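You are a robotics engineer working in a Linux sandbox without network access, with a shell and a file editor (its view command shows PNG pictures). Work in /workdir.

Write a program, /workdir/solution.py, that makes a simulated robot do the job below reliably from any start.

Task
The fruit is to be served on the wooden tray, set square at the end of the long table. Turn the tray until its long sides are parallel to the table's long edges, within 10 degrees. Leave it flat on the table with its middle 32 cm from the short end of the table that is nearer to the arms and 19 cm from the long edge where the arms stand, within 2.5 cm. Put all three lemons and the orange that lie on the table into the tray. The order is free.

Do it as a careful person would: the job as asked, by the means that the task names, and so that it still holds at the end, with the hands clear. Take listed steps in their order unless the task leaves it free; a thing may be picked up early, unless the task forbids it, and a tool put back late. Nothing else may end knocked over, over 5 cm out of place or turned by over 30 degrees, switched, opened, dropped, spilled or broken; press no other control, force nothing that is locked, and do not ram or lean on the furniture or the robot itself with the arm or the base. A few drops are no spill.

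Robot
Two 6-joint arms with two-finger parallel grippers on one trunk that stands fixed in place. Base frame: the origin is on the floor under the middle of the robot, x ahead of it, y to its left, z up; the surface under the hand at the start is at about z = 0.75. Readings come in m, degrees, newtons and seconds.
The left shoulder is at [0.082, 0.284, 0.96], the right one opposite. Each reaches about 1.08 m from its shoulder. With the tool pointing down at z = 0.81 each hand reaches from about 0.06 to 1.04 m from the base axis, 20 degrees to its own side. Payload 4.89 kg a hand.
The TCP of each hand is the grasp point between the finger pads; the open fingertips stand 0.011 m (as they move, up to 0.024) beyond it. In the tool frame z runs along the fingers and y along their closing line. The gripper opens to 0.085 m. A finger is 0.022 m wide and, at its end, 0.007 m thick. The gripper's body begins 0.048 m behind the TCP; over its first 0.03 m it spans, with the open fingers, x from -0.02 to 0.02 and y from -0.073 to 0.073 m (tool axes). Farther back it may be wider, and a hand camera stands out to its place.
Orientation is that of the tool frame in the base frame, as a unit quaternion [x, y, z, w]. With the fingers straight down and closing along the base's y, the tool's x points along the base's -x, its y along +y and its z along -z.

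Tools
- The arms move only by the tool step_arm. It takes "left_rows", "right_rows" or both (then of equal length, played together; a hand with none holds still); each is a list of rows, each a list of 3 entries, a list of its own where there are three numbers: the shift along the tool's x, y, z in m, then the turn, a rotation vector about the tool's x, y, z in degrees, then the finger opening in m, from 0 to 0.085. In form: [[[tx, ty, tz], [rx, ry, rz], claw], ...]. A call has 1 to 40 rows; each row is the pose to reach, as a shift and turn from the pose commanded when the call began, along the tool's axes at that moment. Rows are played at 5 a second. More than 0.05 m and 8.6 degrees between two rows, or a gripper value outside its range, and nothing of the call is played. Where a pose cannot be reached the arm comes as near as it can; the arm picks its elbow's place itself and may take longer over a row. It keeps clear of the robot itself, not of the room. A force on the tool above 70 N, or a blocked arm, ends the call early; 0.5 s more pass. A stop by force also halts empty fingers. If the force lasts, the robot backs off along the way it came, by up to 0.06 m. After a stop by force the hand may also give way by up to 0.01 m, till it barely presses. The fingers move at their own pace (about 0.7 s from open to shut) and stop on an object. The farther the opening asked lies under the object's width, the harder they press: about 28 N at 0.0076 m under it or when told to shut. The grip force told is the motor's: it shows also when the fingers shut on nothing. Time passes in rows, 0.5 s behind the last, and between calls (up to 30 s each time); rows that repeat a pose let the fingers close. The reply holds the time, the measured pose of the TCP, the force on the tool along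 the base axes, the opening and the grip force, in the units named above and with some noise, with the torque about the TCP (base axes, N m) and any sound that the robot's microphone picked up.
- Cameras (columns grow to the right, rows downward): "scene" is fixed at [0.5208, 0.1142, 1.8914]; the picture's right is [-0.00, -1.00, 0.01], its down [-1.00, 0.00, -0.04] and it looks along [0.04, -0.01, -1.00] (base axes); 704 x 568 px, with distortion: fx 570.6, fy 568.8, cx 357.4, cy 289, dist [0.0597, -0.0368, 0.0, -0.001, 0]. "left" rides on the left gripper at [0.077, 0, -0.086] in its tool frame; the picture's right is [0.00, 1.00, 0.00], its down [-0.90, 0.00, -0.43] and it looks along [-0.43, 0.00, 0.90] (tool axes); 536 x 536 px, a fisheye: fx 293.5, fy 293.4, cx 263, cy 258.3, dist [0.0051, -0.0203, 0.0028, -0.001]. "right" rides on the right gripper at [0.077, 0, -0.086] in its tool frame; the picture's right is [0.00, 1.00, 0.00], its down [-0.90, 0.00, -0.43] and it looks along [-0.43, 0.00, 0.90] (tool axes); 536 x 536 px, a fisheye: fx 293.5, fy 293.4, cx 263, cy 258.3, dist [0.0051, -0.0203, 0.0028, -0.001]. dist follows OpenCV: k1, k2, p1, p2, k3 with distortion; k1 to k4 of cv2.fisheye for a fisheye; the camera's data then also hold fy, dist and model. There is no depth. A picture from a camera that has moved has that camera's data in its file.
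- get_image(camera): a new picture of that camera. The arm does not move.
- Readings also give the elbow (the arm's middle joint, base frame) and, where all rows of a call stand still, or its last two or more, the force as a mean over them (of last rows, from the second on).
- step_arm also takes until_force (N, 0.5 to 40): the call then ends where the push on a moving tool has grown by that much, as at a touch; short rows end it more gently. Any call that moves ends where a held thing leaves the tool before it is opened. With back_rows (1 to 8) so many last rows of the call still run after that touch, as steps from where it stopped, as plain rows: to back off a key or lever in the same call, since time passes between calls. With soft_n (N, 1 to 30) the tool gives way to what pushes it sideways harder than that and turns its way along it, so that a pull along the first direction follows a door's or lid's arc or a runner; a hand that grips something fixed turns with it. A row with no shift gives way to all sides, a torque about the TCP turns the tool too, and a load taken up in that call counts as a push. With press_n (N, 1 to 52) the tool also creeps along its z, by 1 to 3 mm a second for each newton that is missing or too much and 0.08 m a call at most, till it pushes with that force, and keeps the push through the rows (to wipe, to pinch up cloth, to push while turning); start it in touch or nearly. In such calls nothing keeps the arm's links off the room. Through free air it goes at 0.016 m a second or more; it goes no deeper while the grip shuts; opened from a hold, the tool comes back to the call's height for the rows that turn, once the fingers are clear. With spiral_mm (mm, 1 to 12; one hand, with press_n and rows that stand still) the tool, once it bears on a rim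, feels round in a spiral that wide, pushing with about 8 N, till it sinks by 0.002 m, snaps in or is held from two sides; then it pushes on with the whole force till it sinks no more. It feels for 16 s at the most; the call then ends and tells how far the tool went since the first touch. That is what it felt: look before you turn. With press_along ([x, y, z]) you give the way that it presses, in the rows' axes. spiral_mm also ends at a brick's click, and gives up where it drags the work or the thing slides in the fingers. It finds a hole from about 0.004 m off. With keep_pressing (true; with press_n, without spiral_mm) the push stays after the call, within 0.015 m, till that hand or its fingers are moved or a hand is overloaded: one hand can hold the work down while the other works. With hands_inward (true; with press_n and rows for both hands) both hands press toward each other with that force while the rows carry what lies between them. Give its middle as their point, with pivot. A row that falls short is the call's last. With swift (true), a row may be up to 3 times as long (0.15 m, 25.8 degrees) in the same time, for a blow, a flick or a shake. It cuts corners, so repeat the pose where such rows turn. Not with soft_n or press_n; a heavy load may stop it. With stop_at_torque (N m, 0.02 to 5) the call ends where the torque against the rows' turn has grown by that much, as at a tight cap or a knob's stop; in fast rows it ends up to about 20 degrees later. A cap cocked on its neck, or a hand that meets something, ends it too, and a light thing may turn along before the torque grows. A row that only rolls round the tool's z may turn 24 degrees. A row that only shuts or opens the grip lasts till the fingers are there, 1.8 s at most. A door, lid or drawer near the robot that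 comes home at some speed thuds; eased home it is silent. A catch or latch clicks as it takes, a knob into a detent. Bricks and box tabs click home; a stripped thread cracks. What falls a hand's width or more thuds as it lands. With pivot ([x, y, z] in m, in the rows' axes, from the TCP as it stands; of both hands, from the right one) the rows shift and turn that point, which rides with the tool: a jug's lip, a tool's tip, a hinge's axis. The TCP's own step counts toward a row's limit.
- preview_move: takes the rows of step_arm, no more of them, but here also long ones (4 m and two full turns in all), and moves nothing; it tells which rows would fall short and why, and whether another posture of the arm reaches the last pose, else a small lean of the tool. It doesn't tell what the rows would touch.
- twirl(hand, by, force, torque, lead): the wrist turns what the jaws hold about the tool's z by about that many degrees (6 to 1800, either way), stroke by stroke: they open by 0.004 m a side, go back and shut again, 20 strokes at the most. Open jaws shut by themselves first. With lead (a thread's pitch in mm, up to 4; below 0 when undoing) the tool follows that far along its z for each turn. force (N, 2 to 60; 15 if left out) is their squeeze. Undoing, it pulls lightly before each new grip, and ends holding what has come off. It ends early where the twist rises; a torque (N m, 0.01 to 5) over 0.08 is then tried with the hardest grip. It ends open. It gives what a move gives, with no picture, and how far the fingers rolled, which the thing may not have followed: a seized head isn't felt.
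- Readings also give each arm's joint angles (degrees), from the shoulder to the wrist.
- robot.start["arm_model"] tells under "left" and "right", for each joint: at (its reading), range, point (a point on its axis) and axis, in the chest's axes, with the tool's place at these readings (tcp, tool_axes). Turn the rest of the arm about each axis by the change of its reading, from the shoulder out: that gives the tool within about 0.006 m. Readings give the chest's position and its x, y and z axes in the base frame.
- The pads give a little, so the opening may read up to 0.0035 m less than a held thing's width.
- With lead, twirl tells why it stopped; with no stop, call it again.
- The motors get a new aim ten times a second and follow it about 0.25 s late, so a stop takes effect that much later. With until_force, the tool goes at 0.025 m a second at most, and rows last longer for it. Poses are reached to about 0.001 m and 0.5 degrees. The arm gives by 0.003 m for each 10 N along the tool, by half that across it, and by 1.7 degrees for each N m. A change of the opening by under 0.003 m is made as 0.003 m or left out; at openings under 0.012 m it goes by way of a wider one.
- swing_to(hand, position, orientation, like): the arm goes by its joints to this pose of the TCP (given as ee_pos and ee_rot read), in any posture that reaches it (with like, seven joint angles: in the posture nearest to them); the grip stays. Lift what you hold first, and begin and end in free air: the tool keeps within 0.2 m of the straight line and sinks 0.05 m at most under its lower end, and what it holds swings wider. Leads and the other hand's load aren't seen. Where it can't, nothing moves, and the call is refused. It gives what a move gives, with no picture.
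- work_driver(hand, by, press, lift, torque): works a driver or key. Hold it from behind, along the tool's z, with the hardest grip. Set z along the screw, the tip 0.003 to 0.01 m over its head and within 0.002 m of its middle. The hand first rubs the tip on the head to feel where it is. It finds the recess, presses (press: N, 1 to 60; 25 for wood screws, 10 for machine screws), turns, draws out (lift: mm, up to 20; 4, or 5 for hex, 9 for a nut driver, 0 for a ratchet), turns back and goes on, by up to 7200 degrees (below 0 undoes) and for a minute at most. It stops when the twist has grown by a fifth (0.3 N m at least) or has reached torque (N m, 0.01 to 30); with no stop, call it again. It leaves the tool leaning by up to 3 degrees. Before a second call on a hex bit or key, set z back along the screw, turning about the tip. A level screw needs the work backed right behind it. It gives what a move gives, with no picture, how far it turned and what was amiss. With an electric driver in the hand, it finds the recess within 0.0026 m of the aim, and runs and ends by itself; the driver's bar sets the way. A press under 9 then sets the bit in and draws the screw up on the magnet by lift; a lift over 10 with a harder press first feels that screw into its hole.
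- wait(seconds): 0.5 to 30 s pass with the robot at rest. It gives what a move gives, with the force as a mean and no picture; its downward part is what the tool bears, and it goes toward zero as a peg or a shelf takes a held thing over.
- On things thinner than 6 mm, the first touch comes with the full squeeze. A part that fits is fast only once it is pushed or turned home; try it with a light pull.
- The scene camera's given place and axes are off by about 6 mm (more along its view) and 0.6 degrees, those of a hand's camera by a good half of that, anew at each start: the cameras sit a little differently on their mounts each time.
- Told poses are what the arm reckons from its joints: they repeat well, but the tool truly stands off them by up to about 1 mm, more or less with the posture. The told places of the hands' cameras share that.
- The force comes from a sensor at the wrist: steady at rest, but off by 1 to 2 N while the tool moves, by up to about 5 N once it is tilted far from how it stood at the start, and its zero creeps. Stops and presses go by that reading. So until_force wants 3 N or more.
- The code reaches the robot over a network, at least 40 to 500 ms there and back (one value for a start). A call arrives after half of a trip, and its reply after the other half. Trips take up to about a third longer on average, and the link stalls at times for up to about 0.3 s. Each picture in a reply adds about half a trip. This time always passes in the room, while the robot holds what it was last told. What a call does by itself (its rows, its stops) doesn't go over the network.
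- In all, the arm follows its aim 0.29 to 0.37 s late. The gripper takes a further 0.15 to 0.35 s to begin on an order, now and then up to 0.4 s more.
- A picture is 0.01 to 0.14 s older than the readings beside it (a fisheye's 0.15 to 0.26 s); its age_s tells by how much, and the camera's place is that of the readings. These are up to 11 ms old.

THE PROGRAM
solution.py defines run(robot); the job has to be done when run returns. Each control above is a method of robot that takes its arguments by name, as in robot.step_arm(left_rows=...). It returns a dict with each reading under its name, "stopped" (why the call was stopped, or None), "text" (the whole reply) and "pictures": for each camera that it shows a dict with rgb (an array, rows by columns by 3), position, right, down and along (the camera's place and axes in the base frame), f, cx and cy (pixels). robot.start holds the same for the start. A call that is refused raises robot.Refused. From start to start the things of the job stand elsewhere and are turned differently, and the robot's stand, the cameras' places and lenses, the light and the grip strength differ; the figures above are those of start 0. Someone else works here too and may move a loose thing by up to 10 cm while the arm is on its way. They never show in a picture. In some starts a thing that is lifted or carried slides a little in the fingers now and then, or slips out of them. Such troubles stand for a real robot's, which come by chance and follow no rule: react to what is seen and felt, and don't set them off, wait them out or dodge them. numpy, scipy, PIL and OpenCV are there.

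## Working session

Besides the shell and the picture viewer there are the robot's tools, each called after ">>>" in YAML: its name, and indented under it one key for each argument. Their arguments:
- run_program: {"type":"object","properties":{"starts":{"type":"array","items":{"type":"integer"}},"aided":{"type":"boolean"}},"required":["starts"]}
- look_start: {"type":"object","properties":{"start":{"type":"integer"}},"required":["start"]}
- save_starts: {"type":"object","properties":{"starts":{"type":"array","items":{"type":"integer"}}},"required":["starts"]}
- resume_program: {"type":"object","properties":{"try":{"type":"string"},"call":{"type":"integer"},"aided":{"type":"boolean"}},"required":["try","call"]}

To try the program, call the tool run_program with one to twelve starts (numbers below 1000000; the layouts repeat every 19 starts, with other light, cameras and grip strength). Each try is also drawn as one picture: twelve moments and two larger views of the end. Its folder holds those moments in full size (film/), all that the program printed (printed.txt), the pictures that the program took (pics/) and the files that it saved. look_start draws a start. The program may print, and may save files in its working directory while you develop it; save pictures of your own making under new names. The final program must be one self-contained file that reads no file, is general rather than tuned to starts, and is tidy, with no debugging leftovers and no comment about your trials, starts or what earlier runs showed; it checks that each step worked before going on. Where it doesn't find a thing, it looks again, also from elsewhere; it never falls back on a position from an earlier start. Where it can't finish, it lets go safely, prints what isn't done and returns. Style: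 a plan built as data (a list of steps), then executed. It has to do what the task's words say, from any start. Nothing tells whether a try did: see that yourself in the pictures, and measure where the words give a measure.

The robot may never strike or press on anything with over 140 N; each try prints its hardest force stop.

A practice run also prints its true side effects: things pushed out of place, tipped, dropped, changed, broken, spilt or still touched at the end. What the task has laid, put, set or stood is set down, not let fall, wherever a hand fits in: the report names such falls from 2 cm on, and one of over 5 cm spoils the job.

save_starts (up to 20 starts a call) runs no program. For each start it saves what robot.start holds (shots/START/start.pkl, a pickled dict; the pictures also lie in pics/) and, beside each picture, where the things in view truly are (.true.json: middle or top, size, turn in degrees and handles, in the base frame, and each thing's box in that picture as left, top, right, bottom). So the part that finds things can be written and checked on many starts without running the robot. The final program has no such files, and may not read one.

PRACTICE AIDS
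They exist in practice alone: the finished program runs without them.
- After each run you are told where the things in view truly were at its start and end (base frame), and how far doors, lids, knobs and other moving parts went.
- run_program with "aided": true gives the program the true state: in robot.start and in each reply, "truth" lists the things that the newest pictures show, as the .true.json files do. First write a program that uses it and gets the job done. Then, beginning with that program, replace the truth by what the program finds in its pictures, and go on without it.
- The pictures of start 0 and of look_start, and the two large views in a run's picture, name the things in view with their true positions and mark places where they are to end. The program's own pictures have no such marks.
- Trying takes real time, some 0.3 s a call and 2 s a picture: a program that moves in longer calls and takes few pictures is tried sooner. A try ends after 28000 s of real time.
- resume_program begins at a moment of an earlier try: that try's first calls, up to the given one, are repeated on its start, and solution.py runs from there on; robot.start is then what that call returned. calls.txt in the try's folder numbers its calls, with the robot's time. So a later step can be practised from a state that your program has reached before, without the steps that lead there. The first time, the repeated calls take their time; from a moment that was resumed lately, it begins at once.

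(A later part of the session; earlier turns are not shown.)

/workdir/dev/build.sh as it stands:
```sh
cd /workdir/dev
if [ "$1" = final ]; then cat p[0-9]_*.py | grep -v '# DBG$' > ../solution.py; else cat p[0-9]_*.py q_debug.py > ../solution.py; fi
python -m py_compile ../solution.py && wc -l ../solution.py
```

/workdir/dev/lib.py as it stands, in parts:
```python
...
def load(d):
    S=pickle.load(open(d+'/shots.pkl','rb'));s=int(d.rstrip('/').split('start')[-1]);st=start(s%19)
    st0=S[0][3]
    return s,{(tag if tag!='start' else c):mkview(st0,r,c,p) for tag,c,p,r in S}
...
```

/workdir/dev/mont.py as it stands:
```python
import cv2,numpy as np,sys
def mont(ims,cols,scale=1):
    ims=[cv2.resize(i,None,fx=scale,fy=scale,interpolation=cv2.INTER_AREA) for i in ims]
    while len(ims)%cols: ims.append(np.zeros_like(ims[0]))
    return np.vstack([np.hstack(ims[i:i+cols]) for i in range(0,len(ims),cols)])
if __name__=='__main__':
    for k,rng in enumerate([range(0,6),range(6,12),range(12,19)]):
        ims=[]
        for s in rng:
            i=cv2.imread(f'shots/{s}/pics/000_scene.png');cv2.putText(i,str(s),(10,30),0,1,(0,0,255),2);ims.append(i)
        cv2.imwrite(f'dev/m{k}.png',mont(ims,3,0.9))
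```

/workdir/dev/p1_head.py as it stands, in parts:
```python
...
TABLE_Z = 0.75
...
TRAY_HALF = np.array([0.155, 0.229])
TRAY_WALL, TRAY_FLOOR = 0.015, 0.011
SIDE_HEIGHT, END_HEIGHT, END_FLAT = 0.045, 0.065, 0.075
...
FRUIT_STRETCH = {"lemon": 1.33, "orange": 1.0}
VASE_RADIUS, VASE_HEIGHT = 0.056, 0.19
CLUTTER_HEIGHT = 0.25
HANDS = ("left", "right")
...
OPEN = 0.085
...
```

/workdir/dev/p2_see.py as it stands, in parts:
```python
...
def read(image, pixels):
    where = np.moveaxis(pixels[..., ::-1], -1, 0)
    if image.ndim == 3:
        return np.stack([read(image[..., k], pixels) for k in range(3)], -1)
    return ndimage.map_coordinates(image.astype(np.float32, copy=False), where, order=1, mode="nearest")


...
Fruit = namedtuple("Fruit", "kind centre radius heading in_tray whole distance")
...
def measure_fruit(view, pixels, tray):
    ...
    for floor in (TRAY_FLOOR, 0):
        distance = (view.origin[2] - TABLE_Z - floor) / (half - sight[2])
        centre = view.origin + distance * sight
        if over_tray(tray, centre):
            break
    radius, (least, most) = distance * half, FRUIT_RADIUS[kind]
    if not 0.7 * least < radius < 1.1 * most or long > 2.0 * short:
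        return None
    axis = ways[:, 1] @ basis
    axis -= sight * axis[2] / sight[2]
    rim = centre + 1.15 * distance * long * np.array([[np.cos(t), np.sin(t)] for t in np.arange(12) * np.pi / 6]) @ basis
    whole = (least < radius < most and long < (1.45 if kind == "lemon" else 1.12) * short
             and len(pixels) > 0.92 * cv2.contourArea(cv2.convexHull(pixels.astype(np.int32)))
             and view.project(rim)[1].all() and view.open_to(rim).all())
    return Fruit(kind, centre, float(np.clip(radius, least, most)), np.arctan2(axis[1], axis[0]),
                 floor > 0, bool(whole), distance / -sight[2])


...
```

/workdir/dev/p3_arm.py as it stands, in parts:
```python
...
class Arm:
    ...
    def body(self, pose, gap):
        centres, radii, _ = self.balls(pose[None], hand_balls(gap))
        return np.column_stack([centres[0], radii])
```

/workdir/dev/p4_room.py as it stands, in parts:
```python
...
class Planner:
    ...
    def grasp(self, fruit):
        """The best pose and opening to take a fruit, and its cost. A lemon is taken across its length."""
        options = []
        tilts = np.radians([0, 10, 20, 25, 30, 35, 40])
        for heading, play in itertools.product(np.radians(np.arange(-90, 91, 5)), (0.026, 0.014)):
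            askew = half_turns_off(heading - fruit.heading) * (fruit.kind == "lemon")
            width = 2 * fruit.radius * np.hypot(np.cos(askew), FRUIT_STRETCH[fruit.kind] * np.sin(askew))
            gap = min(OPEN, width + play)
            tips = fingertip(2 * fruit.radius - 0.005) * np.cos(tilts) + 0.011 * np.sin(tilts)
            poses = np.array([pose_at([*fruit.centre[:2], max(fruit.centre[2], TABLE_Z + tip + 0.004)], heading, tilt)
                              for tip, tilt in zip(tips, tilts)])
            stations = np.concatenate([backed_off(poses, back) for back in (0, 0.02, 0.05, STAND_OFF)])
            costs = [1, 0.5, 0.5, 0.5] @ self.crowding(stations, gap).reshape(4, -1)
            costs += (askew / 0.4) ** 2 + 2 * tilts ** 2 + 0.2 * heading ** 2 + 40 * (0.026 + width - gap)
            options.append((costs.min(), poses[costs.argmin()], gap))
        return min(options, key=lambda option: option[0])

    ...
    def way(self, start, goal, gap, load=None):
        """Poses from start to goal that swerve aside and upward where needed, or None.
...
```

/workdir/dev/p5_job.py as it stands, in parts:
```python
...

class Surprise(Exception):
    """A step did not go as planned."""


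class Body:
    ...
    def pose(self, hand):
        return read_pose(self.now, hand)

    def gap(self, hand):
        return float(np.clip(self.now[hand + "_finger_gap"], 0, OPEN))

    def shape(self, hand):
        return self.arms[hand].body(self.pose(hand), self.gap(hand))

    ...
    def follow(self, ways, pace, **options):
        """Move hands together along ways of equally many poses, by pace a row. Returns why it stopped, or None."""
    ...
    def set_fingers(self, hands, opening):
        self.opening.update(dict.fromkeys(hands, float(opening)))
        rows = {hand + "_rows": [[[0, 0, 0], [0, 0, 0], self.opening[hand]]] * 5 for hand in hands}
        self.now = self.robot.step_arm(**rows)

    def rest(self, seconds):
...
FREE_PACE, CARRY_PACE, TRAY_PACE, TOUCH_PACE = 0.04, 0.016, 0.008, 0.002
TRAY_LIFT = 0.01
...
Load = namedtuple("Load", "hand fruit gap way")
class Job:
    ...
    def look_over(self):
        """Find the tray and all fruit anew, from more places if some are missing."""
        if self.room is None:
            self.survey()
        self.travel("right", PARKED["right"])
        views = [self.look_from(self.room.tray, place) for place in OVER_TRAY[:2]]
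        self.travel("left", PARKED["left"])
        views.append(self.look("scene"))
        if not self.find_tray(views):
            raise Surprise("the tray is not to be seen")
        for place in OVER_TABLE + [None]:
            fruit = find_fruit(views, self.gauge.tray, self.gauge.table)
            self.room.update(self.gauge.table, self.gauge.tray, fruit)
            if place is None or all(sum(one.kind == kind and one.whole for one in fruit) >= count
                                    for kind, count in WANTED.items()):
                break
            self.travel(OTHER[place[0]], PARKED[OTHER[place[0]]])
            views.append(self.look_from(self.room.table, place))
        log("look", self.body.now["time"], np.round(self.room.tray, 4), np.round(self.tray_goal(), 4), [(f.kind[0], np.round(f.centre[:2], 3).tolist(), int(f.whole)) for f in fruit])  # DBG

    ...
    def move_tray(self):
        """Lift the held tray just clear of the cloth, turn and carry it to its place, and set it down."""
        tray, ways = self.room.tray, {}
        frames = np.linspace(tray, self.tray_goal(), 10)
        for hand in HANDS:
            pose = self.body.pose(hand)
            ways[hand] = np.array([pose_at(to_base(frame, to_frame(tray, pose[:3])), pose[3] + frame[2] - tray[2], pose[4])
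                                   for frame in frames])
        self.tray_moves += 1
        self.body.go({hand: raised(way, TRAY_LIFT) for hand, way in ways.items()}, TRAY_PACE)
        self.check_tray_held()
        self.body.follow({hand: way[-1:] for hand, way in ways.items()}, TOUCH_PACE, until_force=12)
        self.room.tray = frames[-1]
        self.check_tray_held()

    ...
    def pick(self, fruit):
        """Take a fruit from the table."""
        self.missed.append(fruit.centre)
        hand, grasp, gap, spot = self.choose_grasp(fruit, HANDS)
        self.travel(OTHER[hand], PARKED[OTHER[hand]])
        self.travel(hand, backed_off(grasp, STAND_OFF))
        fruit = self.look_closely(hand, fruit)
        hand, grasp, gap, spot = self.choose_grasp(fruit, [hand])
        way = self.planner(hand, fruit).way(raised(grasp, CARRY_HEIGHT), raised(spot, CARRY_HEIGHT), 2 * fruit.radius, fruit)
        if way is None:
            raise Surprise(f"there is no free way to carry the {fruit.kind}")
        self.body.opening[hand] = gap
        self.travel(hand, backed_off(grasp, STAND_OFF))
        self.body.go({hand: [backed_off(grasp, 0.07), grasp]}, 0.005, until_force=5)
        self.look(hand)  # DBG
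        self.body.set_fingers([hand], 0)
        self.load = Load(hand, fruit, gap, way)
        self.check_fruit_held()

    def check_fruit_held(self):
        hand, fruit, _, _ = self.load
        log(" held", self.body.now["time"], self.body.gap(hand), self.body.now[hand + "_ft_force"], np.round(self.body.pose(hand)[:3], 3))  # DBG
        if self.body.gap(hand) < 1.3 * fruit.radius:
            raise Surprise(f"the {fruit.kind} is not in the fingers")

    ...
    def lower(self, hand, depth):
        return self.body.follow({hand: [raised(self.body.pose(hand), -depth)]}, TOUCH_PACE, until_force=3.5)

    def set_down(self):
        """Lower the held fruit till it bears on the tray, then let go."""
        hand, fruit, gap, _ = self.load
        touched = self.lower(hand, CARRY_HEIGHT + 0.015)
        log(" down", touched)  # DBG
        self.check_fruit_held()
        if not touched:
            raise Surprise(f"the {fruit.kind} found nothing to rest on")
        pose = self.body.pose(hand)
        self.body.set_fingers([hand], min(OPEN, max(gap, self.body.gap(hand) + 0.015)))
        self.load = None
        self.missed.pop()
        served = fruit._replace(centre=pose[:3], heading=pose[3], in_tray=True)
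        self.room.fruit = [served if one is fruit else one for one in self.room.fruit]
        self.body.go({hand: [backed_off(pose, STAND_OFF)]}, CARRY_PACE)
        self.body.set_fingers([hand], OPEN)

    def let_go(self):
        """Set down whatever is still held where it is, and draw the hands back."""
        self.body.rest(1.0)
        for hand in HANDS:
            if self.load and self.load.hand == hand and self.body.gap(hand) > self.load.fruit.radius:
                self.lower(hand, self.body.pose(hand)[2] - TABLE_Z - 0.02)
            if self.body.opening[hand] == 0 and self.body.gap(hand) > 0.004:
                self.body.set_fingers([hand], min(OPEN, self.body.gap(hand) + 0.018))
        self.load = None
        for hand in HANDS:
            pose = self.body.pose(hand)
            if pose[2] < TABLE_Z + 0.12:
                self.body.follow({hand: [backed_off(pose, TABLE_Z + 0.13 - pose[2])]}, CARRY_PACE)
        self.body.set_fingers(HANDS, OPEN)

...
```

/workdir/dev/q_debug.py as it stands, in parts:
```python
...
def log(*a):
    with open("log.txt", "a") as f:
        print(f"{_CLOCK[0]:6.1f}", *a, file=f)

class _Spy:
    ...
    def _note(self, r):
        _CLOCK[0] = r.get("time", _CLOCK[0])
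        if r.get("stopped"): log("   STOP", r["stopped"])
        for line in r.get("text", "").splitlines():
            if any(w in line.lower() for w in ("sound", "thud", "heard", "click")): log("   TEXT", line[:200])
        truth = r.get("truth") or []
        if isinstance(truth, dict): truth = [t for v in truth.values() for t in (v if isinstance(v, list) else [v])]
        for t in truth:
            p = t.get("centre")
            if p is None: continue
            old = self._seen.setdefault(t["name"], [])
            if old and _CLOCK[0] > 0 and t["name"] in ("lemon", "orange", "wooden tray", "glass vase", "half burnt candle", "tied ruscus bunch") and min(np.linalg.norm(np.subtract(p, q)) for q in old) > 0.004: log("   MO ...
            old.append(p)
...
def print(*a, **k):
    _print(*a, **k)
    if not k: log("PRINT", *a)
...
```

```bash
cd /workdir/runs; cut -c1-220 008_start40/log.txt; echo; cut -c1-220 008_start38/log.txt
```

```text
  31.7    MOVED half burnt candle [ 0.985 -0.622  0.892] -70.0
  42.9 survey [0.39 0.23 0.  ] [0.5943 0.4758 0.003 ] [ 0.7868  0.2599 -0.2961] [[0.961, -0.311, 0.056, 0.19], [0.977, -0.01, 0.049, 0.136]] [[-0.07, -0.94, -0.0], [-0.02, -0.73, 0.06]]
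  56.8 look 56.8 [ 0.7869  0.2601 -0.2943] [ 0.7701  0.1744 -0.0667] [('l', [0.752, -0.129], 1), ('o', [0.951, -0.194], 1), ('l', [0.647, -0.184], 1), ('l', [0.863, -0.31], 1)]
  68.0  grip tray [ 0.7867  0.2599 -0.2951]
  75.5  tray [(0.0108, [3.2, 6.3, 0.0]), (0.0104, [-2.9, -9.1, 1.3])]
  79.6    MOVED wooden tray [0.77  0.174 0.784] -94.0
  79.6  tray [(0.0108, [1.5, 7.3, -0.1]), (0.0104, [-1.4, -6.7, -5.3])]
  81.4    STOP stopped in row 6 (left hand): the force on the tool changed by as much as was asked; the commanded pose now lies on the row's line, as far along as the tool got
  81.4  tray [(0.0108, [0.4, 0.7, 0.1]), (0.0104, [-0.6, -1.6, -3.9])]
 108.6 look 108.6 [ 0.7698  0.173  -0.0641] [ 0.7697  0.1743 -0.0673] [('l', [0.752, -0.127], 1), ('l', [0.646, -0.189], 1), ('o', [0.951, -0.192], 1), ('l', [0.863, -0.311], 1)]
 108.6  grasp lemon [ 0.646 -0.189  0.778] 0.0276 -170 [0.1 0.1] left 0.081 [10.  0.] [0.71 0.25] [0. 0.]
 114.8  close [ 0.6449 -0.1849  0.7782] 0.0282 8 True
 114.8  grasp lemon [ 0.645 -0.185  0.778] 0.0282 8 [0.1] left 0.082 [10.  0.] [0.71 0.25] [0. 0.]
 123.0  held 123.0 0.0484 [-0.2, 0.6, 2.7] [ 0.646 -0.184  0.78 ]
 130.8    MOVED lemon [0.711 0.251 0.801] 180.0
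 130.8  held 130.8 0.0484 [0.1, 0.0, -1.4] [0.714 0.251 0.802]
 133.3    STOP stopped in row 10 (left hand): the force on the tool changed by as much as was asked; the commanded pose now lies on the row's line, as far along as the tool got
 133.3    MOVED lemon [0.71  0.251 0.787] -180.0
 133.3  down stopped in row 10 (left hand): the force on the tool changed by as much as was asked; the commanded pose now lies on the row's line, as far along as the tool got
 133.3  held 133.3 0.0484 [-0.3, 0.3, 0.7] [0.714 0.251 0.789]
 139.9  grasp lemon [ 0.752 -0.127  0.776] 0.0258 -101 [0.5 0.4] right 0.078 [75.  0.] [0.77 0.13] [60.  0.]
 147.8  close [ 0.7503 -0.1252  0.7758] 0.0258 78 True
 147.8  grasp lemon [ 0.75  -0.125  0.776] 0.0258 78 [0.4] right 0.078 [75.  0.] [0.77 0.13] [60.  0.]
 156.2  held 156.2 0.0468 [-1.1, -0.2, 2.6] [ 0.751 -0.125  0.777]
 161.3    MOVED lemon [0.767 0.13  0.799] 65.0
 161.3  held 161.3 0.0468 [-0.7, 0.0, -1.0] [0.767 0.127 0.8  ]
 163.9    STOP stopped in row 10 (right hand): the force on the tool changed by as much as was asked; the commanded pose now lies on the row's line, as far along as the tool got
 163.9    MOVED lemon [0.768 0.13  0.785] 65.0
 163.9  down stopped in row 10 (right hand): the force on the tool changed by as much as was asked; the commanded pose now lies on the row's line, as far along as the tool got
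 163.9  held 163.9 0.0468 [-0.6, -0.8, 0.5] [0.767 0.128 0.786]
 170.9  grasp lemon [ 0.863 -0.311  0.776] 0.0258 -80 [1004.4    5.1] right 0.084 [-45.  35.] [0.82 0.03] [-20.  35.]
 176.2  close [ 0.8645 -0.3122  0.7747] 0.0247 -94 True
 176.2  grasp lemon [ 0.864 -0.312  0.775] 0.0247 -94 [7.6] right 0.085 [-45.  40.] [0.82 0.03] [-20.  40.]
 183.2    STOP stopped in row 22 (right hand): the force on the tool changed by as much as was asked; the commanded pose now lies on the row's line, as far along as the tool got
 183.2 PRINT Looking again, as a move was stopped: stopped in row 22 (right hand): the force on the tool changed by as much as was asked; the commanded pose now lies on the row's line, as far along as the tool got.
 204.9 look 204.9 [ 0.7701  0.173  -0.0638] [ 0.7696  0.1741 -0.0673] [('l', [0.713, 0.251], 1), ('l', [0.766, 0.128], 1), ('o', [0.951, -0.193], 1), ('l', [0.863, -0.311], 1)]
 204.9  grasp orange [ 0.951 -0.193  0.784] 0.0338 163 [1001.6    2.3] right 0.085 [-30.  40.] [0.82 0.03] [-20.  40.]
 210.4  close [ 0.9514 -0.1901  0.7841] 0.0341 -115 True
 210.4  grasp orange [ 0.951 -0.19   0.784] 0.0341 -115 [2.3] right 0.085 [-30.  40.] [0.82 0.03] [-20.  40.]
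 218.8  held 218.8 0.0592 [-1.3, 2.0, -0.4] [ 0.951 -0.19   0.784]
 224.2    MOVED orange [0.817 0.037 0.803] -112.0
 224.2  held 224.2 0.0592 [-1.0, 1.8, -2.1] [0.821 0.035 0.809]
 226.9    STOP stopped in row 10 (right hand): the force on the tool changed by as much as was asked; the commanded pose now lies on the row's line, as far along as the tool got
 226.9    MOVED orange [0.817 0.037 0.789] -112.0
 226.9  down stopped in row 10 (right hand): the force on the tool changed by as much as was asked; the commanded pose now lies on the row's line, as far along as the tool got
 226.9  held 226.9 0.0592 [-0.9, 1.8, 0.5] [0.822 0.035 0.796]
 233.5  grasp lemon [ 0.863 -0.311  0.776] 0.0258 -78 [1004.3    5.3] right 0.083 [-45.  35.] [0.83 0.24] [20. 35.]
 236.8  close [ 0.8639 -0.3122  0.7747] 0.0247 -83 True
 236.8  grasp lemon [ 0.864 -0.312  0.775] 0.0247 -83 [6.1] right 0.082 [-45.  40.] [0.84 0.27] [40. 40.]
 244.3    STOP stopped in row 23 (right hand): the force on the tool changed by as much as was asked; the commanded pose now lies on the row's line, as far along as the tool got
 244.3 PRINT Looking again, as a move was stopped: stopped in row 23 (right hand): the force on the tool changed by as much as was asked; the commanded pose now lies on the row's line, as far along as the tool got.
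 266.0 look 266.0 [ 0.7699  0.1731 -0.0635] [ 0.7695  0.174  -0.0674] [('l', [0.713, 0.251], 1), ('l', [0.766, 0.128], 1), ('o', [0.815, 0.039], 1), ('l', [0.864, -0.312], 1)]
 266.0  grasp lemon [ 0.864 -0.312  0.776] 0.0259 -80 [1004.6    5.6] right 0.084 [-45.  35.] [0.83 0.24] [20. 35.]
 271.0  close [ 0.8637 -0.3121  0.7747] 0.0247 -69 True
 271.0  grasp lemon [ 0.864 -0.312  0.775] 0.0247 -69 [4.2] right 0.08 [-40.  40.] [0.84 0.27] [40. 40.]
 281.2  held 281.2 0.0456 [-1.2, 2.3, 1.9] [ 0.863 -0.312  0.778]
 286.5    MOVED lemon [ 0.891 -0.017  0.832] -9.0
 291.6    MOVED lemon [0.84  0.277 0.801] 34.0
 291.6  held 291.6 0.0452 [-0.7, -1.7, 1.1] [0.836 0.274 0.805]
 294.8    STOP stopped in row 12 (right hand): the force on the tool changed by as much as was asked; the commanded pose now lies on the row's line, as far along as the tool got
 294.8    MOVED lemon [0.84  0.277 0.784] 34.0
 294.8  down stopped in row 12 (right hand): the force on the tool changed by as much as was asked; the commanded pose now lies on the row's line, as far along as the tool got
 294.8  held 294.8 0.0452 [-0.3, -1.1, 3.1] [0.836 0.274 0.788]
 324.0 look 324.0 [ 0.77    0.173  -0.0635] [ 0.7695  0.174  -0.0674] [('l', [0.713, 0.251], 1), ('l', [0.766, 0.128], 1), ('l', [0.836, 0.275], 1), ('o', [0.815, 0.039], 1)]
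 328.1 PRINT The tray is set and the fruit is served.

  14.8    MOVED half burnt candle [0.925 0.093 0.803] -70.0
  46.7 survey [0.39 0.24 0.01] [0.5454 0.5772 0.0031] [ 0.7374  0.3616 -0.2957] [[0.916, -0.206, 0.056, 0.19], [0.922, 0.091, 0.049, 0.14]] [[-0.07, -1.13, -0.0], [-0.01, -0.73, 0.08]]
  61.5 look 61.5 [ 0.7374  0.3619 -0.2958] [ 0.7215  0.2756 -0.067 ] [('l', [0.655, -0.039], 1), ('o', [0.9, -0.091], 1), ('l', [0.62, -0.229], 1), ('l', [0.814, -0.211], 1)]
  73.5  grip tray [ 0.7375  0.3615 -0.2962]
  82.5  tray [(0.0107, [1.4, 5.9, 0.4]), (0.0107, [-2.5, -8.7, 2.2])]
  86.8    MOVED wooden tray [0.721 0.276 0.789] -94.0
  86.8  tray [(0.0107, [1.3, 8.6, -5.1]), (0.0107, [-1.1, -6.2, -4.4])]
  88.9    MOVED wooden tray [0.721 0.275 0.783] -94.0
  88.9  tray [(0.0107, [1.3, 10.0, -4.7]), (0.0107, [-0.2, -8.3, -3.8])]
 117.5 look 117.5 [ 0.7218  0.2749 -0.0654] [ 0.7212  0.2755 -0.0677] [('l', [0.656, -0.038], 1), ('o', [0.9, -0.09], 1), ('l', [0.62, -0.23], 1), ('l', [0.814, -0.212], 1)]
 117.5  grasp lemon [ 0.656 -0.038  0.775] 0.0251 168 [0.1 0.1] left 0.076 [-10.   0.] [0.67 0.35] [-20.   0.]
 123.3  close [ 0.6551 -0.0347  0.7753] 0.0253 -5 True
 123.3  grasp lemon [ 0.655 -0.035  0.775] 0.0253 -5 [0.] left 0.077 [-5.  0.] [0.67 0.35] [0. 0.]
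 134.2  held 134.2 0.0452 [-0.6, 0.7, 2.8] [ 0.656 -0.035  0.776]
 141.5    MOVED lemon [0.662 0.353 0.8  ] -179.0
 141.5  held 141.5 0.0452 [0.0, 0.1, -1.1] [0.665 0.354 0.8  ]
 144.4    STOP stopped in row 10 (left hand): the force on the tool changed by as much as was asked; the commanded pose now lies on the row's line, as far along as the tool got
 144.4    MOVED lemon [0.662 0.353 0.785] -179.0
 144.4  down stopped in row 10 (left hand): the force on the tool changed by as much as was asked; the commanded pose now lies on the row's line, as far along as the tool got
 144.4  held 144.4 0.0452 [-0.1, 0.1, 0.4] [0.666 0.354 0.786]
 152.0  grasp lemon [ 0.62  -0.23   0.779] 0.0288 -94 [0.7 0.6] right 0.084 [80.  0.] [0.66 0.2 ] [60.  0.]
 160.1  close [ 0.6179 -0.2317  0.778 ] 0.028 88 True
 160.1  grasp lemon [ 0.618 -0.232  0.778] 0.028 88 [0.9] right 0.082 [80.  0.] [0.66 0.2 ] [60.  0.]
 169.5  held 169.5 0.052 [-0.5, 0.2, 3.1] [ 0.618 -0.232  0.78 ]
 177.6    MOVED lemon [0.656 0.201 0.8  ] -110.0
 177.6  held 177.6 0.052 [0.3, 0.7, -1.5] [0.657 0.204 0.802]
 180.3    STOP stopped in row 9 (right hand): the force on the tool changed by as much as was asked; the commanded pose now lies on the row's line, as far along as the tool got
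 180.3    MOVED lemon [0.656 0.201 0.787] -110.0
 180.3  down stopped in row 9 (right hand): the force on the tool changed by as much as was asked; the commanded pose now lies on the row's line, as far along as the tool got
 180.3  held 180.3 0.052 [0.8, 1.1, 0.6] [0.658 0.203 0.788]
 187.3  grasp lemon [ 0.814 -0.212  0.776] 0.0258 -50 [1.4 2. ] left 0.078 [-40.  35.] [0.78 0.29] [-60.  35.]
 198.4  close [ 0.8155 -0.2123  0.7751] 0.0251 -81 True
 198.4  grasp lemon [ 0.815 -0.212  0.775] 0.0251 -81 [4.5] left 0.083 [-45.  35.] [0.78 0.29] [-60.  35.]
 206.2    STOP stopped in row 22 (left hand): the force on the tool changed by as much as was asked; the commanded pose now lies on the row's line, as far along as the tool got
 206.2 PRINT Looking again, as a move was stopped: stopped in row 22 (left hand): the force on the tool changed by as much as was asked; the commanded pose now lies on the row's line, as far along as the tool got.
 225.2 look 225.2 [ 0.7218  0.275  -0.0659] [ 0.7212  0.2754 -0.0679] [('l', [0.665, 0.354], 1), ('l', [0.658, 0.206], 1), ('o', [0.899, -0.09], 1), ('l', [0.814, -0.212], 1)]
 225.2  grasp orange [ 0.899 -0.09   0.785] 0.0346 -62 [1.5 1.9] left 0.085 [-30.  35.] [0.78 0.29] [-60.  35.]
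 231.8  close [ 0.9007 -0.0892  0.7848] 0.0348 -163 True
 231.8  grasp orange [ 0.901 -0.089  0.785] 0.0348 -163 [1.5] left 0.085 [-30.  35.] [0.78 0.29] [-60.  35.]
 241.3  held 241.3 0.0625 [0.7, 0.6, 0.8] [ 0.901 -0.089  0.784]
 248.4    MOVED orange [0.781 0.286 0.808] -152.0
 248.4  held 248.4 0.0625 [1.2, 0.5, -0.9] [0.782 0.286 0.81 ]
 251.7    STOP stopped in row 12 (left hand): the force on the tool changed by as much as was asked; the commanded pose now lies on the row's line, as far along as the tool got
 251.7    MOVED orange [0.781 0.287 0.79 ] -152.0
 251.7  down stopped in row 12 (left hand): the force on the tool changed by as much as was asked; the commanded pose now lies on the row's line, as far along as the tool got
 251.7  held 251.7 0.0625 [0.6, 0.3, 1.5] [0.782 0.286 0.792]
 258.7  grasp lemon [ 0.814 -0.212  0.776] 0.0259 -50 [2.  2.2] left 0.078 [-40.  35.] [0.77 0.14] [-60.  35.]
 263.1  close [ 0.815  -0.212   0.7753] 0.0253 -77 True
 263.1  grasp lemon [ 0.815 -0.212  0.775] 0.0253 -77 [4.5] left 0.082 [-45.  35.] [0.77 0.14] [-60.  35.]
 274.3  held 274.3 0.0465 [0.7, 0.2, 3.5] [ 0.814 -0.212  0.778]
 280.8    MOVED lemon [0.776 0.132 0.799] -65.0
 280.8  held 280.8 0.0465 [1.4, 0.4, -0.1] [0.774 0.136 0.802]
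 283.7    STOP stopped in row 11 (left hand): the force on the tool changed by as much as was asked; the commanded pose now lies on the row's line, as far along as the tool got
 283.7    MOVED lemon [0.777 0.132 0.784] -65.0
 283.7  down stopped in row 11 (left hand): the force on the tool changed by as much as was asked; the commanded pose now lies on the row's line, as far along as the tool got
 283.7  held 283.7 0.0465 [1.0, 0.4, 1.3] [0.775 0.136 0.787]
 307.4 look 307.4 [ 0.7218  0.2752 -0.0657] [ 0.7211  0.2754 -0.068 ] [('l', [0.665, 0.354], 1), ('l', [0.658, 0.207], 1), ('o', [0.781, 0.288], 1), ('l', [0.775, 0.137], 1)]
 311.9 PRINT The tray is set and the fruit is served.
```

```bash
cd /workdir/runs; awk '$2>105 && $2<135' 008_start40/calls.txt; awk '$2>203 && $2<230' 008_start40/calls.txt; awk '$2>175 && $2<186' 008_start40/calls.txt; ls 008_start40/pics | grep png | tr '\n' ' '
```

```text
48 108.6 s step_arm
49 108.8 s get_image
50 114.8 s step_arm
51 114.9 s get_image
52 120.5 s step_arm
53 120.6 s get_image
54 123.0 s step_arm
55 130.8 s step_arm
56 133.3 s step_arm
83 204.9 s step_arm
84 205.1 s get_image
85 210.4 s step_arm
86 210.5 s get_image
87 216.2 s step_arm
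88 216.3 s get_image
89 218.8 s step_arm
90 224.2 s step_arm
91 226.9 s step_arm
92 229.2 s step_arm
71 176.2 s step_arm
72 176.3 s get_image
73 178.2 s step_arm
74 183.2 s step_arm
75 184.8 s wait
000_left.png 000_right.png 000_scene.png 006_scene.png 008_left.png 011_left.png 013_left.png 017_right.png 020_right.png 022_right.png 026_left.png 029_left.png 031_left.png 034_scene.png 039_scene.png 040_left.png 041_right.png 058_left.png 060_left.png 063_scene.png 066_left.png 068_left.png 081_right.png 083_right.png 094_right.png 103_left.png 106_left.png 108_scene.png 110_right.png 113_right.png 122_right.png 132_left.png 134_left.png 136_scene.png 138_right.png 141_right.png 157_left.png 159_left.png 161_scene.png 
```

```bash
cd /workdir; cat > solution.py <<'E'
def run(robot):
    for g in (0.066,0.062,0.059,0.056,0.053,0.050):
        r=robot.step_arm(left_rows=[[[0,0,0],[0,0,0],g]]*4)
        print(g,r['time'],r['left_finger_gap'],r['left_grasp_force'],r['left_ft_force'])
    r=robot.step_arm(left_rows=[[[0,0,-0.01],[0,0,0],g]]*4)
    print(g,r['time'],r['left_finger_gap'],r['left_grasp_force'],r['left_ft_force'])
    print(r['text'][:900])
E
```

```text
(no output)
```

>>> resume_program:
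  try: "008_start40"
  call: 53

```text
start 40: the program ran to its end; ended at 133 s after 7 calls; force stops 0; side effects: lemon is still touched; picture: runs/009_start40/film.png
truly, at the start (base frame, m): wooden tray middle [0.787, 0.26, 0.783], turned -107.0 degrees; table end top [0.74, 0.1, 0.75], turned -90.0 degrees; lemon middle [0.866, -0.316, 0.775], turned -50.0 degrees; tray top [0.787, 0.26, 0.761], turned -107.0 degrees; lemon middle [0.752, -0.123, 0.776], turned 81.0 degrees; lemon middle [0.642, -0.186, 0.778], turned -170.0 degrees; orange middle [0.947, -0.189, 0.784], turned -123.0 degrees; tied ruscus bunch middle [0.992, -0.296, 1.038], turned -90.0 degrees; glass vase middle [0.961, -0.313, 0.842], turned -90.0 degrees; sketched canvas middle [0.831, -0.567, 0.891], turned -94.0 degrees; table easel middle [0.824, -0.562, 0.855], turned -94.0 degrees; easel back leg middle [0.866, -0.565, 0.85], turned to 26.0 degrees (shut 0.0, open 26.0)
truly, at the end (base frame, m): wooden tray middle [0.77, 0.174, 0.781], turned -94.0 degrees; table end top [0.74, 0.1, 0.75], turned -90.0 degrees; lemon middle [0.866, -0.316, 0.775], turned -50.0 degrees; tray top [0.77, 0.174, 0.759], turned -94.0 degrees; lemon middle [0.752, -0.123, 0.776], turned 81.0 degrees; lemon middle [0.642, -0.186, 0.787], turned -170.0 degrees; orange middle [0.947, -0.189, 0.784], turned -123.0 degrees; glass vase middle [0.961, -0.313, 0.842], turned -90.0 degrees; candle glass middle [0.976, -0.009, 0.818], turned -90.0 degrees; half burnt candle middle [0.975, -0.007, 0.803], turned -70.0 degrees; table easel middle [0.824, -0.562, 0.855], turned -94.0 degrees; wicker chair middle [0.742, -0.46, 0.381], turned 90.0 degrees; sketched canvas middle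 [0.831, -0.567, 0.891], turned -94.0 degrees; linen placemat middle [0.775, -0.602, 0.751], its own corners [[0.661, -0.443, 0.751], [0.663, -0.763, 0.751], [0.889, -0.761, 0.751], [0.887, -0.441, 0.751]], 100% lying open; tied ruscus bunch middle [0.992, -0.296, 1.038], turned -90.0 degrees; easel back leg middle [0.866, -0.565, 0.85], turned to 26.0 degrees (shut 0.0, open 26.0)
truly, parts that move: easel back leg turns from 0 (shut) to 26 (open) degrees: 26 at the start, 14.5 to 26 on the way, 26 at the end
0.066 122.6 0.0664 0.0 [-0.2, 0.2, 0.2]
0.062 124.3 0.0624 0.1 [0.2, 0.2, 0.3]
0.059 125.9 0.0592 0.0 [-0.1, 0.4, 0.5]
0.056 127.4 0.0564 0.0 [0.2, 0.4, 0.2]
0.053 128.9 0.0547 3.6 [0.3, 0.6, 1.1]
0.05 131.4 0.0536 12.2 [0.0, 0.5, 2.6]
0.05 132.9 0.0536 11.9 [-0.1, 0.5, -1.6]
time: 132.9
left_ee_pos: [0.6455, -0.1851, 0.7883]
left_ee_rot: [-0.085, 0.996, 0.001, 0.003]
left_ft_force: [-0.1, 0.5, -1.6]
left_mean force: [-0.23, 0.47, -1.6]
left_wrist_torque: [-0.05, 0.0, -0.01]
left_finger_gap: 0.0536
left_grasp_force: 11.9
left_joint angles: [36.9, 59.6, 0.0, 52.0, 111.7, 90.3, 46.7]
left_elbow: [0.3489, 0.194, 1.1751]
right_ee_pos: [0.4201, -0.4994, 1.0819]
right_ee_rot: [-0.001, 1.0, -0.002, -0.002]
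right_ft_force: [-0.9, 0.0, -0.3]
right_mean force: [-0.68, -0.29, -0.15]
right_wrist_torque: [0.01, -0.14, 0.0]
right_finger_gap: 0.0853
right_grasp_force: 0.2
right_joint angles: [-33.6, -20.1, 0.0, 115.3, 95.1, 90.3, -33.7]
right_elbow: [-0.0579, -0.333, 1.3591]
left joints allow a turn about the tool's z of: [220.0, -120.0]
chest position: [0.0003, 0.0001, 0.96]
chest axes: [[1.0, 0.0, 0.0], [0.0, 1.0, 0.0], [0.0, 0.0, 1.0]]
```

```bash
cd /workdir; cat > solution.py <<'E'
def run(robot):
    for g in (0.056,0.053,0.050,0.047):
        r=robot.step_arm(left_rows=[[[0,0,0],[0,0,0],g]])
        print(g,r['time'],r['left_finger_gap'],r['left_grasp_force'],r['left_ft_force'])
    r=robot.wait(seconds=5)
    print(g,r['time'],r['left_finger_gap'],r['left_grasp_force'],r['left_ft_force'])
    r=robot.step_arm(right_rows=[[[0,0,0],[0,0,0],0]]*6)
    print(r['right_grasp_force'])
E
```

```text
(no output)
```

>>> resume_program:
  try: "008_start40"
  call: 53

```text
start 40: the program ran to its end; ended at 136 s after 6 calls; force stops 0; side effects: lemon is still touched; picture: runs/010_start40/film.png
truly, at the start (base frame, m): wooden tray middle [0.787, 0.26, 0.783], turned -107.0 degrees; table end top [0.74, 0.1, 0.75], turned -90.0 degrees; lemon middle [0.866, -0.316, 0.775], turned -50.0 degrees; tray top [0.787, 0.26, 0.761], turned -107.0 degrees; lemon middle [0.752, -0.123, 0.776], turned 81.0 degrees; lemon middle [0.642, -0.186, 0.778], turned -170.0 degrees; orange middle [0.947, -0.189, 0.784], turned -123.0 degrees; tied ruscus bunch middle [0.992, -0.296, 1.038], turned -90.0 degrees; glass vase middle [0.961, -0.313, 0.842], turned -90.0 degrees; sketched canvas middle [0.831, -0.567, 0.891], turned -94.0 degrees; table easel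 middle [0.824, -0.562, 0.855], turned -94.0 degrees; easel back leg middle [0.866, -0.565, 0.85], turned to 26.0 degrees (shut 0.0, open 26.0)
truly, at the end (base frame, m): wooden tray middle [0.77, 0.174, 0.781], turned -94.0 degrees; table end top [0.74, 0.1, 0.75], turned -90.0 degrees; lemon middle [0.866, -0.316, 0.775], turned -50.0 degrees; tray top [0.77, 0.174, 0.759], turned -94.0 degrees; lemon middle [0.752, -0.123, 0.776], turned 81.0 degrees; lemon middle [0.642, -0.185, 0.778], turned -170.0 degrees; orange middle [0.947, -0.189, 0.784], turned -123.0 degrees; glass vase middle [0.961, -0.313, 0.842], turned -90.0 degrees; candle glass middle [0.976, -0.009, 0.818], turned -90.0 degrees; half burnt candle middle [0.975, -0.007, 0.803], turned -70.0 degrees; table easel middle [0.824, -0.562, 0.855], turned -94.0 degrees; wicker chair middle [0.742, -0.46, 0.381], turned 90.0 degrees; linen placemat middle [0.775, -0.602, 0.751], its own corners [[0.661, -0.443, 0.751], [0.663, -0.763, 0.751], [0.889, -0.761, 0.751], [0.887, -0.441, 0.751]], 100% lying open; sketched canvas middle [0.831, -0.567, 0.891], turned -94.0 degrees; tied ruscus bunch middle [0.992, -0.296, 1.038], turned -90.0 degrees; easel back leg middle [0.866, -0.565, 0.85], turned to 26.0 degrees (shut 0.0, open 26.0)
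truly, parts that move: easel back leg turns from 0 (shut) to 26 (open) degrees: 26 at the start, 26 to 26 on the way, 26 at the end
0.056 122.2 0.0564 0.0 [-0.1, 0.4, 0.3]
0.053 123.8 0.0547 3.5 [0.4, 0.4, 0.8]
0.05 125.7 0.0536 12.4 [-0.1, 0.8, 2.9]
0.047 127.7 0.0528 21.2 [-0.3, 0.3, 3.0]
0.047 133.3 0.0528 21.0 [-0.3, 0.5, 2.9]
19.8
```

```bash
cd /workdir/runs/008_start40/pics; python -c "
import sys;sys.path.insert(0,'/workdir/dev')
from mont import *
cv2.imwrite('/workdir/dev/a.png',mont([cv2.imread(k+'.png') for k in ('138_right','141_right','110_right','113_right')],2,1))"; cat /workdir/dev/t13.py
```

```text
from lib import *
from scipy.spatial import cKDTree
np.set_printoptions(precision=3,suppress=True,linewidth=200)
P0=cKDTree(np.load('plant.npz')['P'])
class R: pass
ims=[]
for n in (20,22,24,26,29):
    V,g,off,T=fitted(n);t0=time.time()
    S=pickle.load(open(f'../runs/004_start{n}/shots.pkl','rb'));r=R();r.start=dict(S[0][3]);r.start.update(S[-1][3])
    j=Job(r);j.gauge=g
    around=[V[k] for k in ('R1','R3','R2','L3')]
    vase,glass=find_vase(around,g.table),find_glass([V['S']]+around[2:],g.table)
    j.room=Room(g.table,[p for p in(vase,glass) if p],Leaves([V['S']]+around,vase),find_chair([V['S'],V['L1'],V['L2']]+around,g.table,g.tray))
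    F=find_fruit(list(V.values()),g.tray,g.table);j.room.update(g.table,g.tray,F)
    print(n,j.room.chair,j.tray_goal()-off,[int(j.in_trays_way(f)) for f in F],f'{time.time()-t0:.1f}'.strip(),end='\n')
    j.room.tray=j.tray_goal()
    L=j.room.leaves;q=np.argwhere(L.field==0)*.01+L.corner-off;q=q[q[:,2]<1.1];q=q[np.argsort(-q[:,2])]
    ex=[]
    for st in make_plan(j):
        if st.action==j.pick:
            f=st.arguments[0];t0=time.time()
            hand,grasp,gap,spot=j.choose_grasp(f,HANDS)
            w=j.planner(hand,f).way(raised(grasp,.015),raised(spot,.015),2*f.radius,f)
            c,rad,_=j.body.arms[hand].balls(np.array([grasp,backed_off(grasp,.1)]),hand_balls(gap))
            print('    plant clear',(P0.query(c-off)[0]-rad).min().round(3),'post',(j.room.post_distance(c)-rad).min().round(3),'way',None if w is None else (len(w),(w[:,2].max()-.75-f.radius).round(3)),f'{time.time()-t0:.1f}s')
            ex+=list((w[:,:2]-off[:2])[:,::-1]*[-1,1])
            j.room.fruit=[f._replace(centre=spot[:3],in_tray=True) if o is f else o for o in j.room.fruit]
    ims.append(plot(np.c_[-q[:,1],q[:,0]],(q[:,2]-.75)/.55,((-.55,.5),(.5,1.2)),450,extra=ex+[np.array(e)+d for e in ex for d in([.002,0],[0,.002])]))
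cv2.imwrite('a.png',mont(ims,4))
```

View /workdir/dev/a.png

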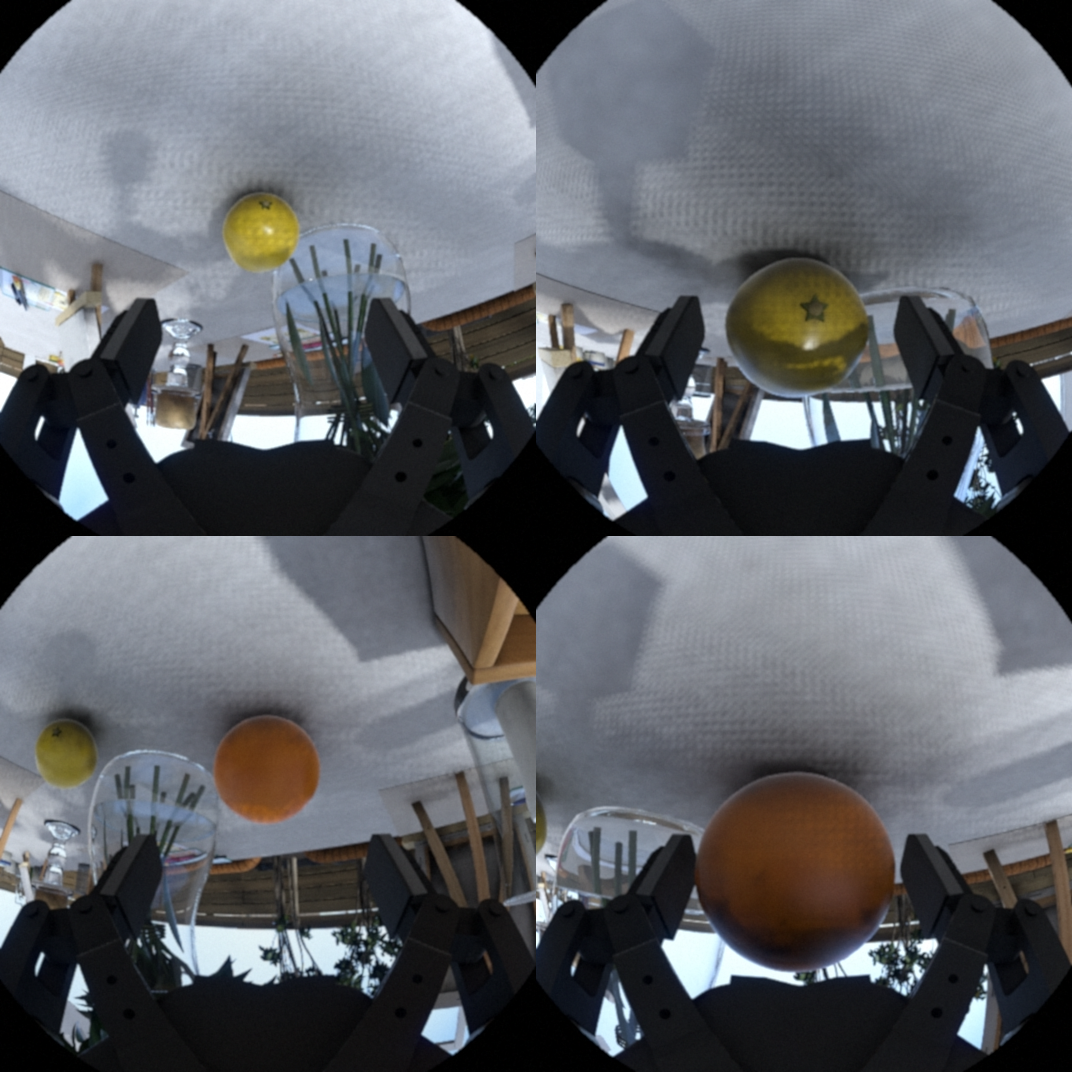

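```bash
cd /workdir/dev; cat t15.py; python - <<'E'
s=open('p2_see.py').read()
s=s.replace('''    axis = ways[:, 1] @ basis
    axis -= sight * axis[2] / sight[2]
    rim = centre + 1.15 * distance * long * np.array([[np.cos(t), np.sin(t)] for t in np.arange(12) * np.pi / 6]) @ basis
''','''    turns = np.radians(np.arange(0, 360, 5))
    circle = np.column_stack([np.cos(turns), np.sin(turns)])
    axes = circle @ basis[:, :2].T
    misfit = ((FRUIT_STRETCH[kind] ** 2 - 1) * axes[:, :, None] * axes[:, None]
              - ((long / short) ** 2 - 1) * np.outer(ways[:, 1], ways[:, 1]))
    heading = turns[(misfit ** 2).sum((1, 2)).argmin()]
    rim = centre + 1.15 * distance * long * circle @ basis
''').replace('''    return Fruit(kind, centre, float(np.clip(radius, least, most)), np.arctan2(axis[1], axis[0]),
                 floor > 0, bool(whole), distance / -sight[2])''','''    return Fruit(kind, centre, float(np.clip(radius, least, most)), heading, floor > 0, bool(whole), distance / -sight[2])''')
open('p2_see.py','w').write(s)
s=open('p1_head.py').read()
s=s.replace("TRAY_WALL, TRAY_FLOOR = 0.015, 0.011","TRAY_WALL, TRAY_FLOOR = 0.013, 0.01").replace("VASE_RADIUS, VASE_HEIGHT = 0.056, 0.19","VASE_RADIUS, VASE_HEIGHT = 0.061, 0.19")
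open('p1_head.py','w').write(s)
s=open('p4_room.py').read()
s=s.replace("costs += (askew / 0.4) ** 2 +","costs += 2.5 * np.sin(askew) ** 2 +")
open('p4_room.py','w').write(s)
s=open('p5_job.py').read()
s=s.replace('''    def shape(self, hand):''','''    def grip(self, hand):
        return self.now[hand + "_grasp_force"]

    def shape(self, hand):''')
s=s.replace('''self.opening[hand]]] * 5 for hand in hands}
        self.now = self.robot.step_arm(**rows)
''','''self.opening[hand]]] * 3 for hand in hands}
        self.now = self.robot.step_arm(**rows)

    def squeeze(self, hand, least):
        """Close the fingers in small steps till they hold firmly. Shutting them outright would crush a fruit."""
        while self.grip(hand) < GRIP and self.opening[hand] > least:
            self.set_fingers([hand], self.opening[hand] - max(0.0032, (1.5 * GRIP - self.grip(hand)) / GRIP_STIFFNESS))
''')
s=s.replace('''class Surprise(Exception):''','''GRIP, GRIP_STIFFNESS = 10.0, 3000.0  # N, and N for each metre that the fingers are told to close further


class Surprise(Exception):''')
s=s.replace('''        self.body.set_fingers([hand], 0)
        self.load = Load(hand, fruit, gap, way)
''','''        self.body.set_fingers([hand], min(gap, 2 * fruit.radius * FRUIT_STRETCH[fruit.kind]))
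        self.load = Load(hand, fruit, gap, way)
''')
s=s.replace('''        log(" held", self.body.now["time"], self.body.gap(hand),''','''        self.body.squeeze(hand, 1.2 * fruit.radius)
        log(" held", self.body.grip(hand), round(self.body.opening[hand], 4), self.body.gap(hand),''')
s=s.replace("if self.body.gap(hand) < 1.3 * fruit.radius:","if self.body.grip(hand) < GRIP:")
s=s.replace('''        self.body.follow({hand: way[-1:] for hand, way in ways.items()}, TOUCH_PACE, until_force=12)
''','''        self.body.follow({hand: way[-1:] for hand, way in ways.items()}, TOUCH_PACE, until_force=5)
        for hand in HANDS:
            self.lower(hand, TRAY_LIFT)
''')
s=s.replace('''            if self.load and self.load.hand == hand and self.body.gap(hand) > self.load.fruit.radius:
                self.lower(hand, self.body.pose(hand)[2] - TABLE_Z - 0.02)
            if self.body.opening[hand] == 0 and self.body.gap(hand) > 0.004:
                self.body.set_fingers([hand], min(OPEN, self.body.gap(hand) + 0.018))
''','''            if self.body.grip(hand) > 2 and self.body.gap(hand) > 0.004:
                self.lower(hand, self.body.pose(hand)[2] - TABLE_Z - 0.02)
                self.body.set_fingers([hand], min(OPEN, self.body.gap(hand) + 0.018))
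''')
s=s.replace('''        log(" down", touched)  # DBG\n''','')
s=s.replace('''log("look", self.body.now["time"], ''','log("look", ')
open('p5_job.py','w').write(s)
s=open('q_debug.py').read()
s=s.replace('''log("   STOP", r["stopped"])''','''log("   STOP", r["stopped"].replace("the force on the tool changed by as much as was asked; the commanded pose now lies on the row's line, as far along as the tool got", "touch"), r["left_ft_force"], r["right_ft_force"])''')
open('q_debug.py','w').write(s)
E
python t15.py | tail -30
```

```text
from lib import *
import collections
np.set_printoptions(precision=1,suppress=True,linewidth=200)
G=collections.defaultdict(list)
for n in range(19,31):
    V,g,off,T=fitted(n);T=[t for t in T if t['name'] in WANTED]
    for k,v in V.items():
        for px in round_patches(peel_mask(v,g.tray,g.table)):
            f=measure_fruit(v,px,g.tray)
            if f is None or not(f.in_tray or on_table(g.table,f.centre)):continue
            t=min(T,key=lambda t:np.linalg.norm(f.centre-t['centre']));e=(f.centre-t['centre'])*1000
            red=np.percentile(v.red[px[:,1],px[:,0]],70)
            if np.linalg.norm(e)>20 or t['name']!=f.kind:print('BAD',n,k,f.kind,np.round(f.centre-off,3).tolist(),round(f.doubt,1),f.in_tray,e,round(red,2));continue
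            G[k,f.kind,f.doubt<2].append([*e[:2],(f.radius-t['size'][1]/2)*1000,np.degrees(half_turns_off(f.heading-np.radians(t['yaw'])))*(f.kind=='lemon'),red*10])
for k in sorted(G):a=np.array(G[k]);print(k,len(a),a.mean(0),a.std(0),'red',a[:,4].min().round(1),a[:,4].max().round(1))Traceback (most recent call last):
  File "/workdir/dev/t15.py", line 13, in <module>
    if np.linalg.norm(e)>20 or t['name']!=f.kind:print('BAD',n,k,f.kind,np.round(f.centre-off,3).tolist(),round(f.doubt,1),f.in_tray,e,round(red,2));continue
                                                                                                                ^^^^^^^
AttributeError: 'Fruit' object has no attribute 'doubt'. Did you mean: 'count'?
```

```bash
cd /workdir/dev; sed -i 's/round(f.doubt,1)/f.whole/; s/f.doubt<2/f.whole/' t15.py; python t15.py | grep -v "orange', \|False)" | tail -24; sh build.sh
```

```text
BAD 19 scene lemon [0.958, -0.584, 0.766] False False [ 141.5 -368.    -9. ] 0.24
BAD 19 left orange [0.902, -0.114, 0.772] False False [  5.4 -24.7 -12.1] 0.35
BAD 19 L1 orange [0.891, -0.108, 0.773] False False [ -5.9 -18.7 -11.3] 0.34
BAD 21 L2 lemon [0.614, -0.099, 0.765] False False [ 21.6 -13.1 -13.1] 0.02
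BAD 21 L3 orange [0.737, 0.113, 0.773] False False [ 35.3 135.9  -3.2] 0.45
BAD 22 L3 orange [0.616, 0.147, 0.771] False False [-76.9 196.2  -4.8] 0.5
('L1', 'lemon', True) 2 [-0.2 -0.3 -0.4 -6.   0.6] [1.4 3.  0.3 5.  0.4] red 0.3 1.0
('L2', 'lemon', True) 15 [ 0.2 -4.8 -0.7 -6.7  0.8] [2.7 3.1 1.  6.7 0.3] red 0.4 1.3
('L3', 'lemon', True) 36 [-1.5 -3.5 -0.7 -4.3  1.2] [2.1 2.6 0.7 8.4 0.4] red 0.2 1.7
('R1', 'lemon', True) 35 [-0.   0.6 -0.   0.5  1.1] [2.2 2.4 0.6 5.4 0.4] red -0.3 1.5
('R2', 'lemon', True) 33 [-0.7  0.4 -0.3  0.8  1.3] [2.3 2.7 0.5 4.7 0.2] red 0.8 1.7
('R3', 'lemon', True) 36 [ 0.8  1.3 -0.1 -1.4  1.4] [2.  2.1 0.6 7.8 0.1] red 1.0 1.7
('S', 'lemon', True) 35 [ 0.2  1.   0.3 -1.   1.2] [2.3 3.5 0.9 4.5 0.2] red 0.6 1.5
('left', 'lemon', True) 13 [ 2.8 -1.5 -0.8 -0.6  1. ] [2.2 2.8 0.5 8.7 0.2] red 0.6 1.2
('right', 'lemon', True) 34 [0.6 0.8 0.  3.1 1.1] [2.1 1.9 0.5 9.7 0.3] red 0.4 1.4
('scene', 'lemon', True) 32 [-0.2  1.   0.2 -2.   1.3] [2.8 3.4 1.2 6.4 0.3] red 0.6 2.2
1202 ../solution.py
```

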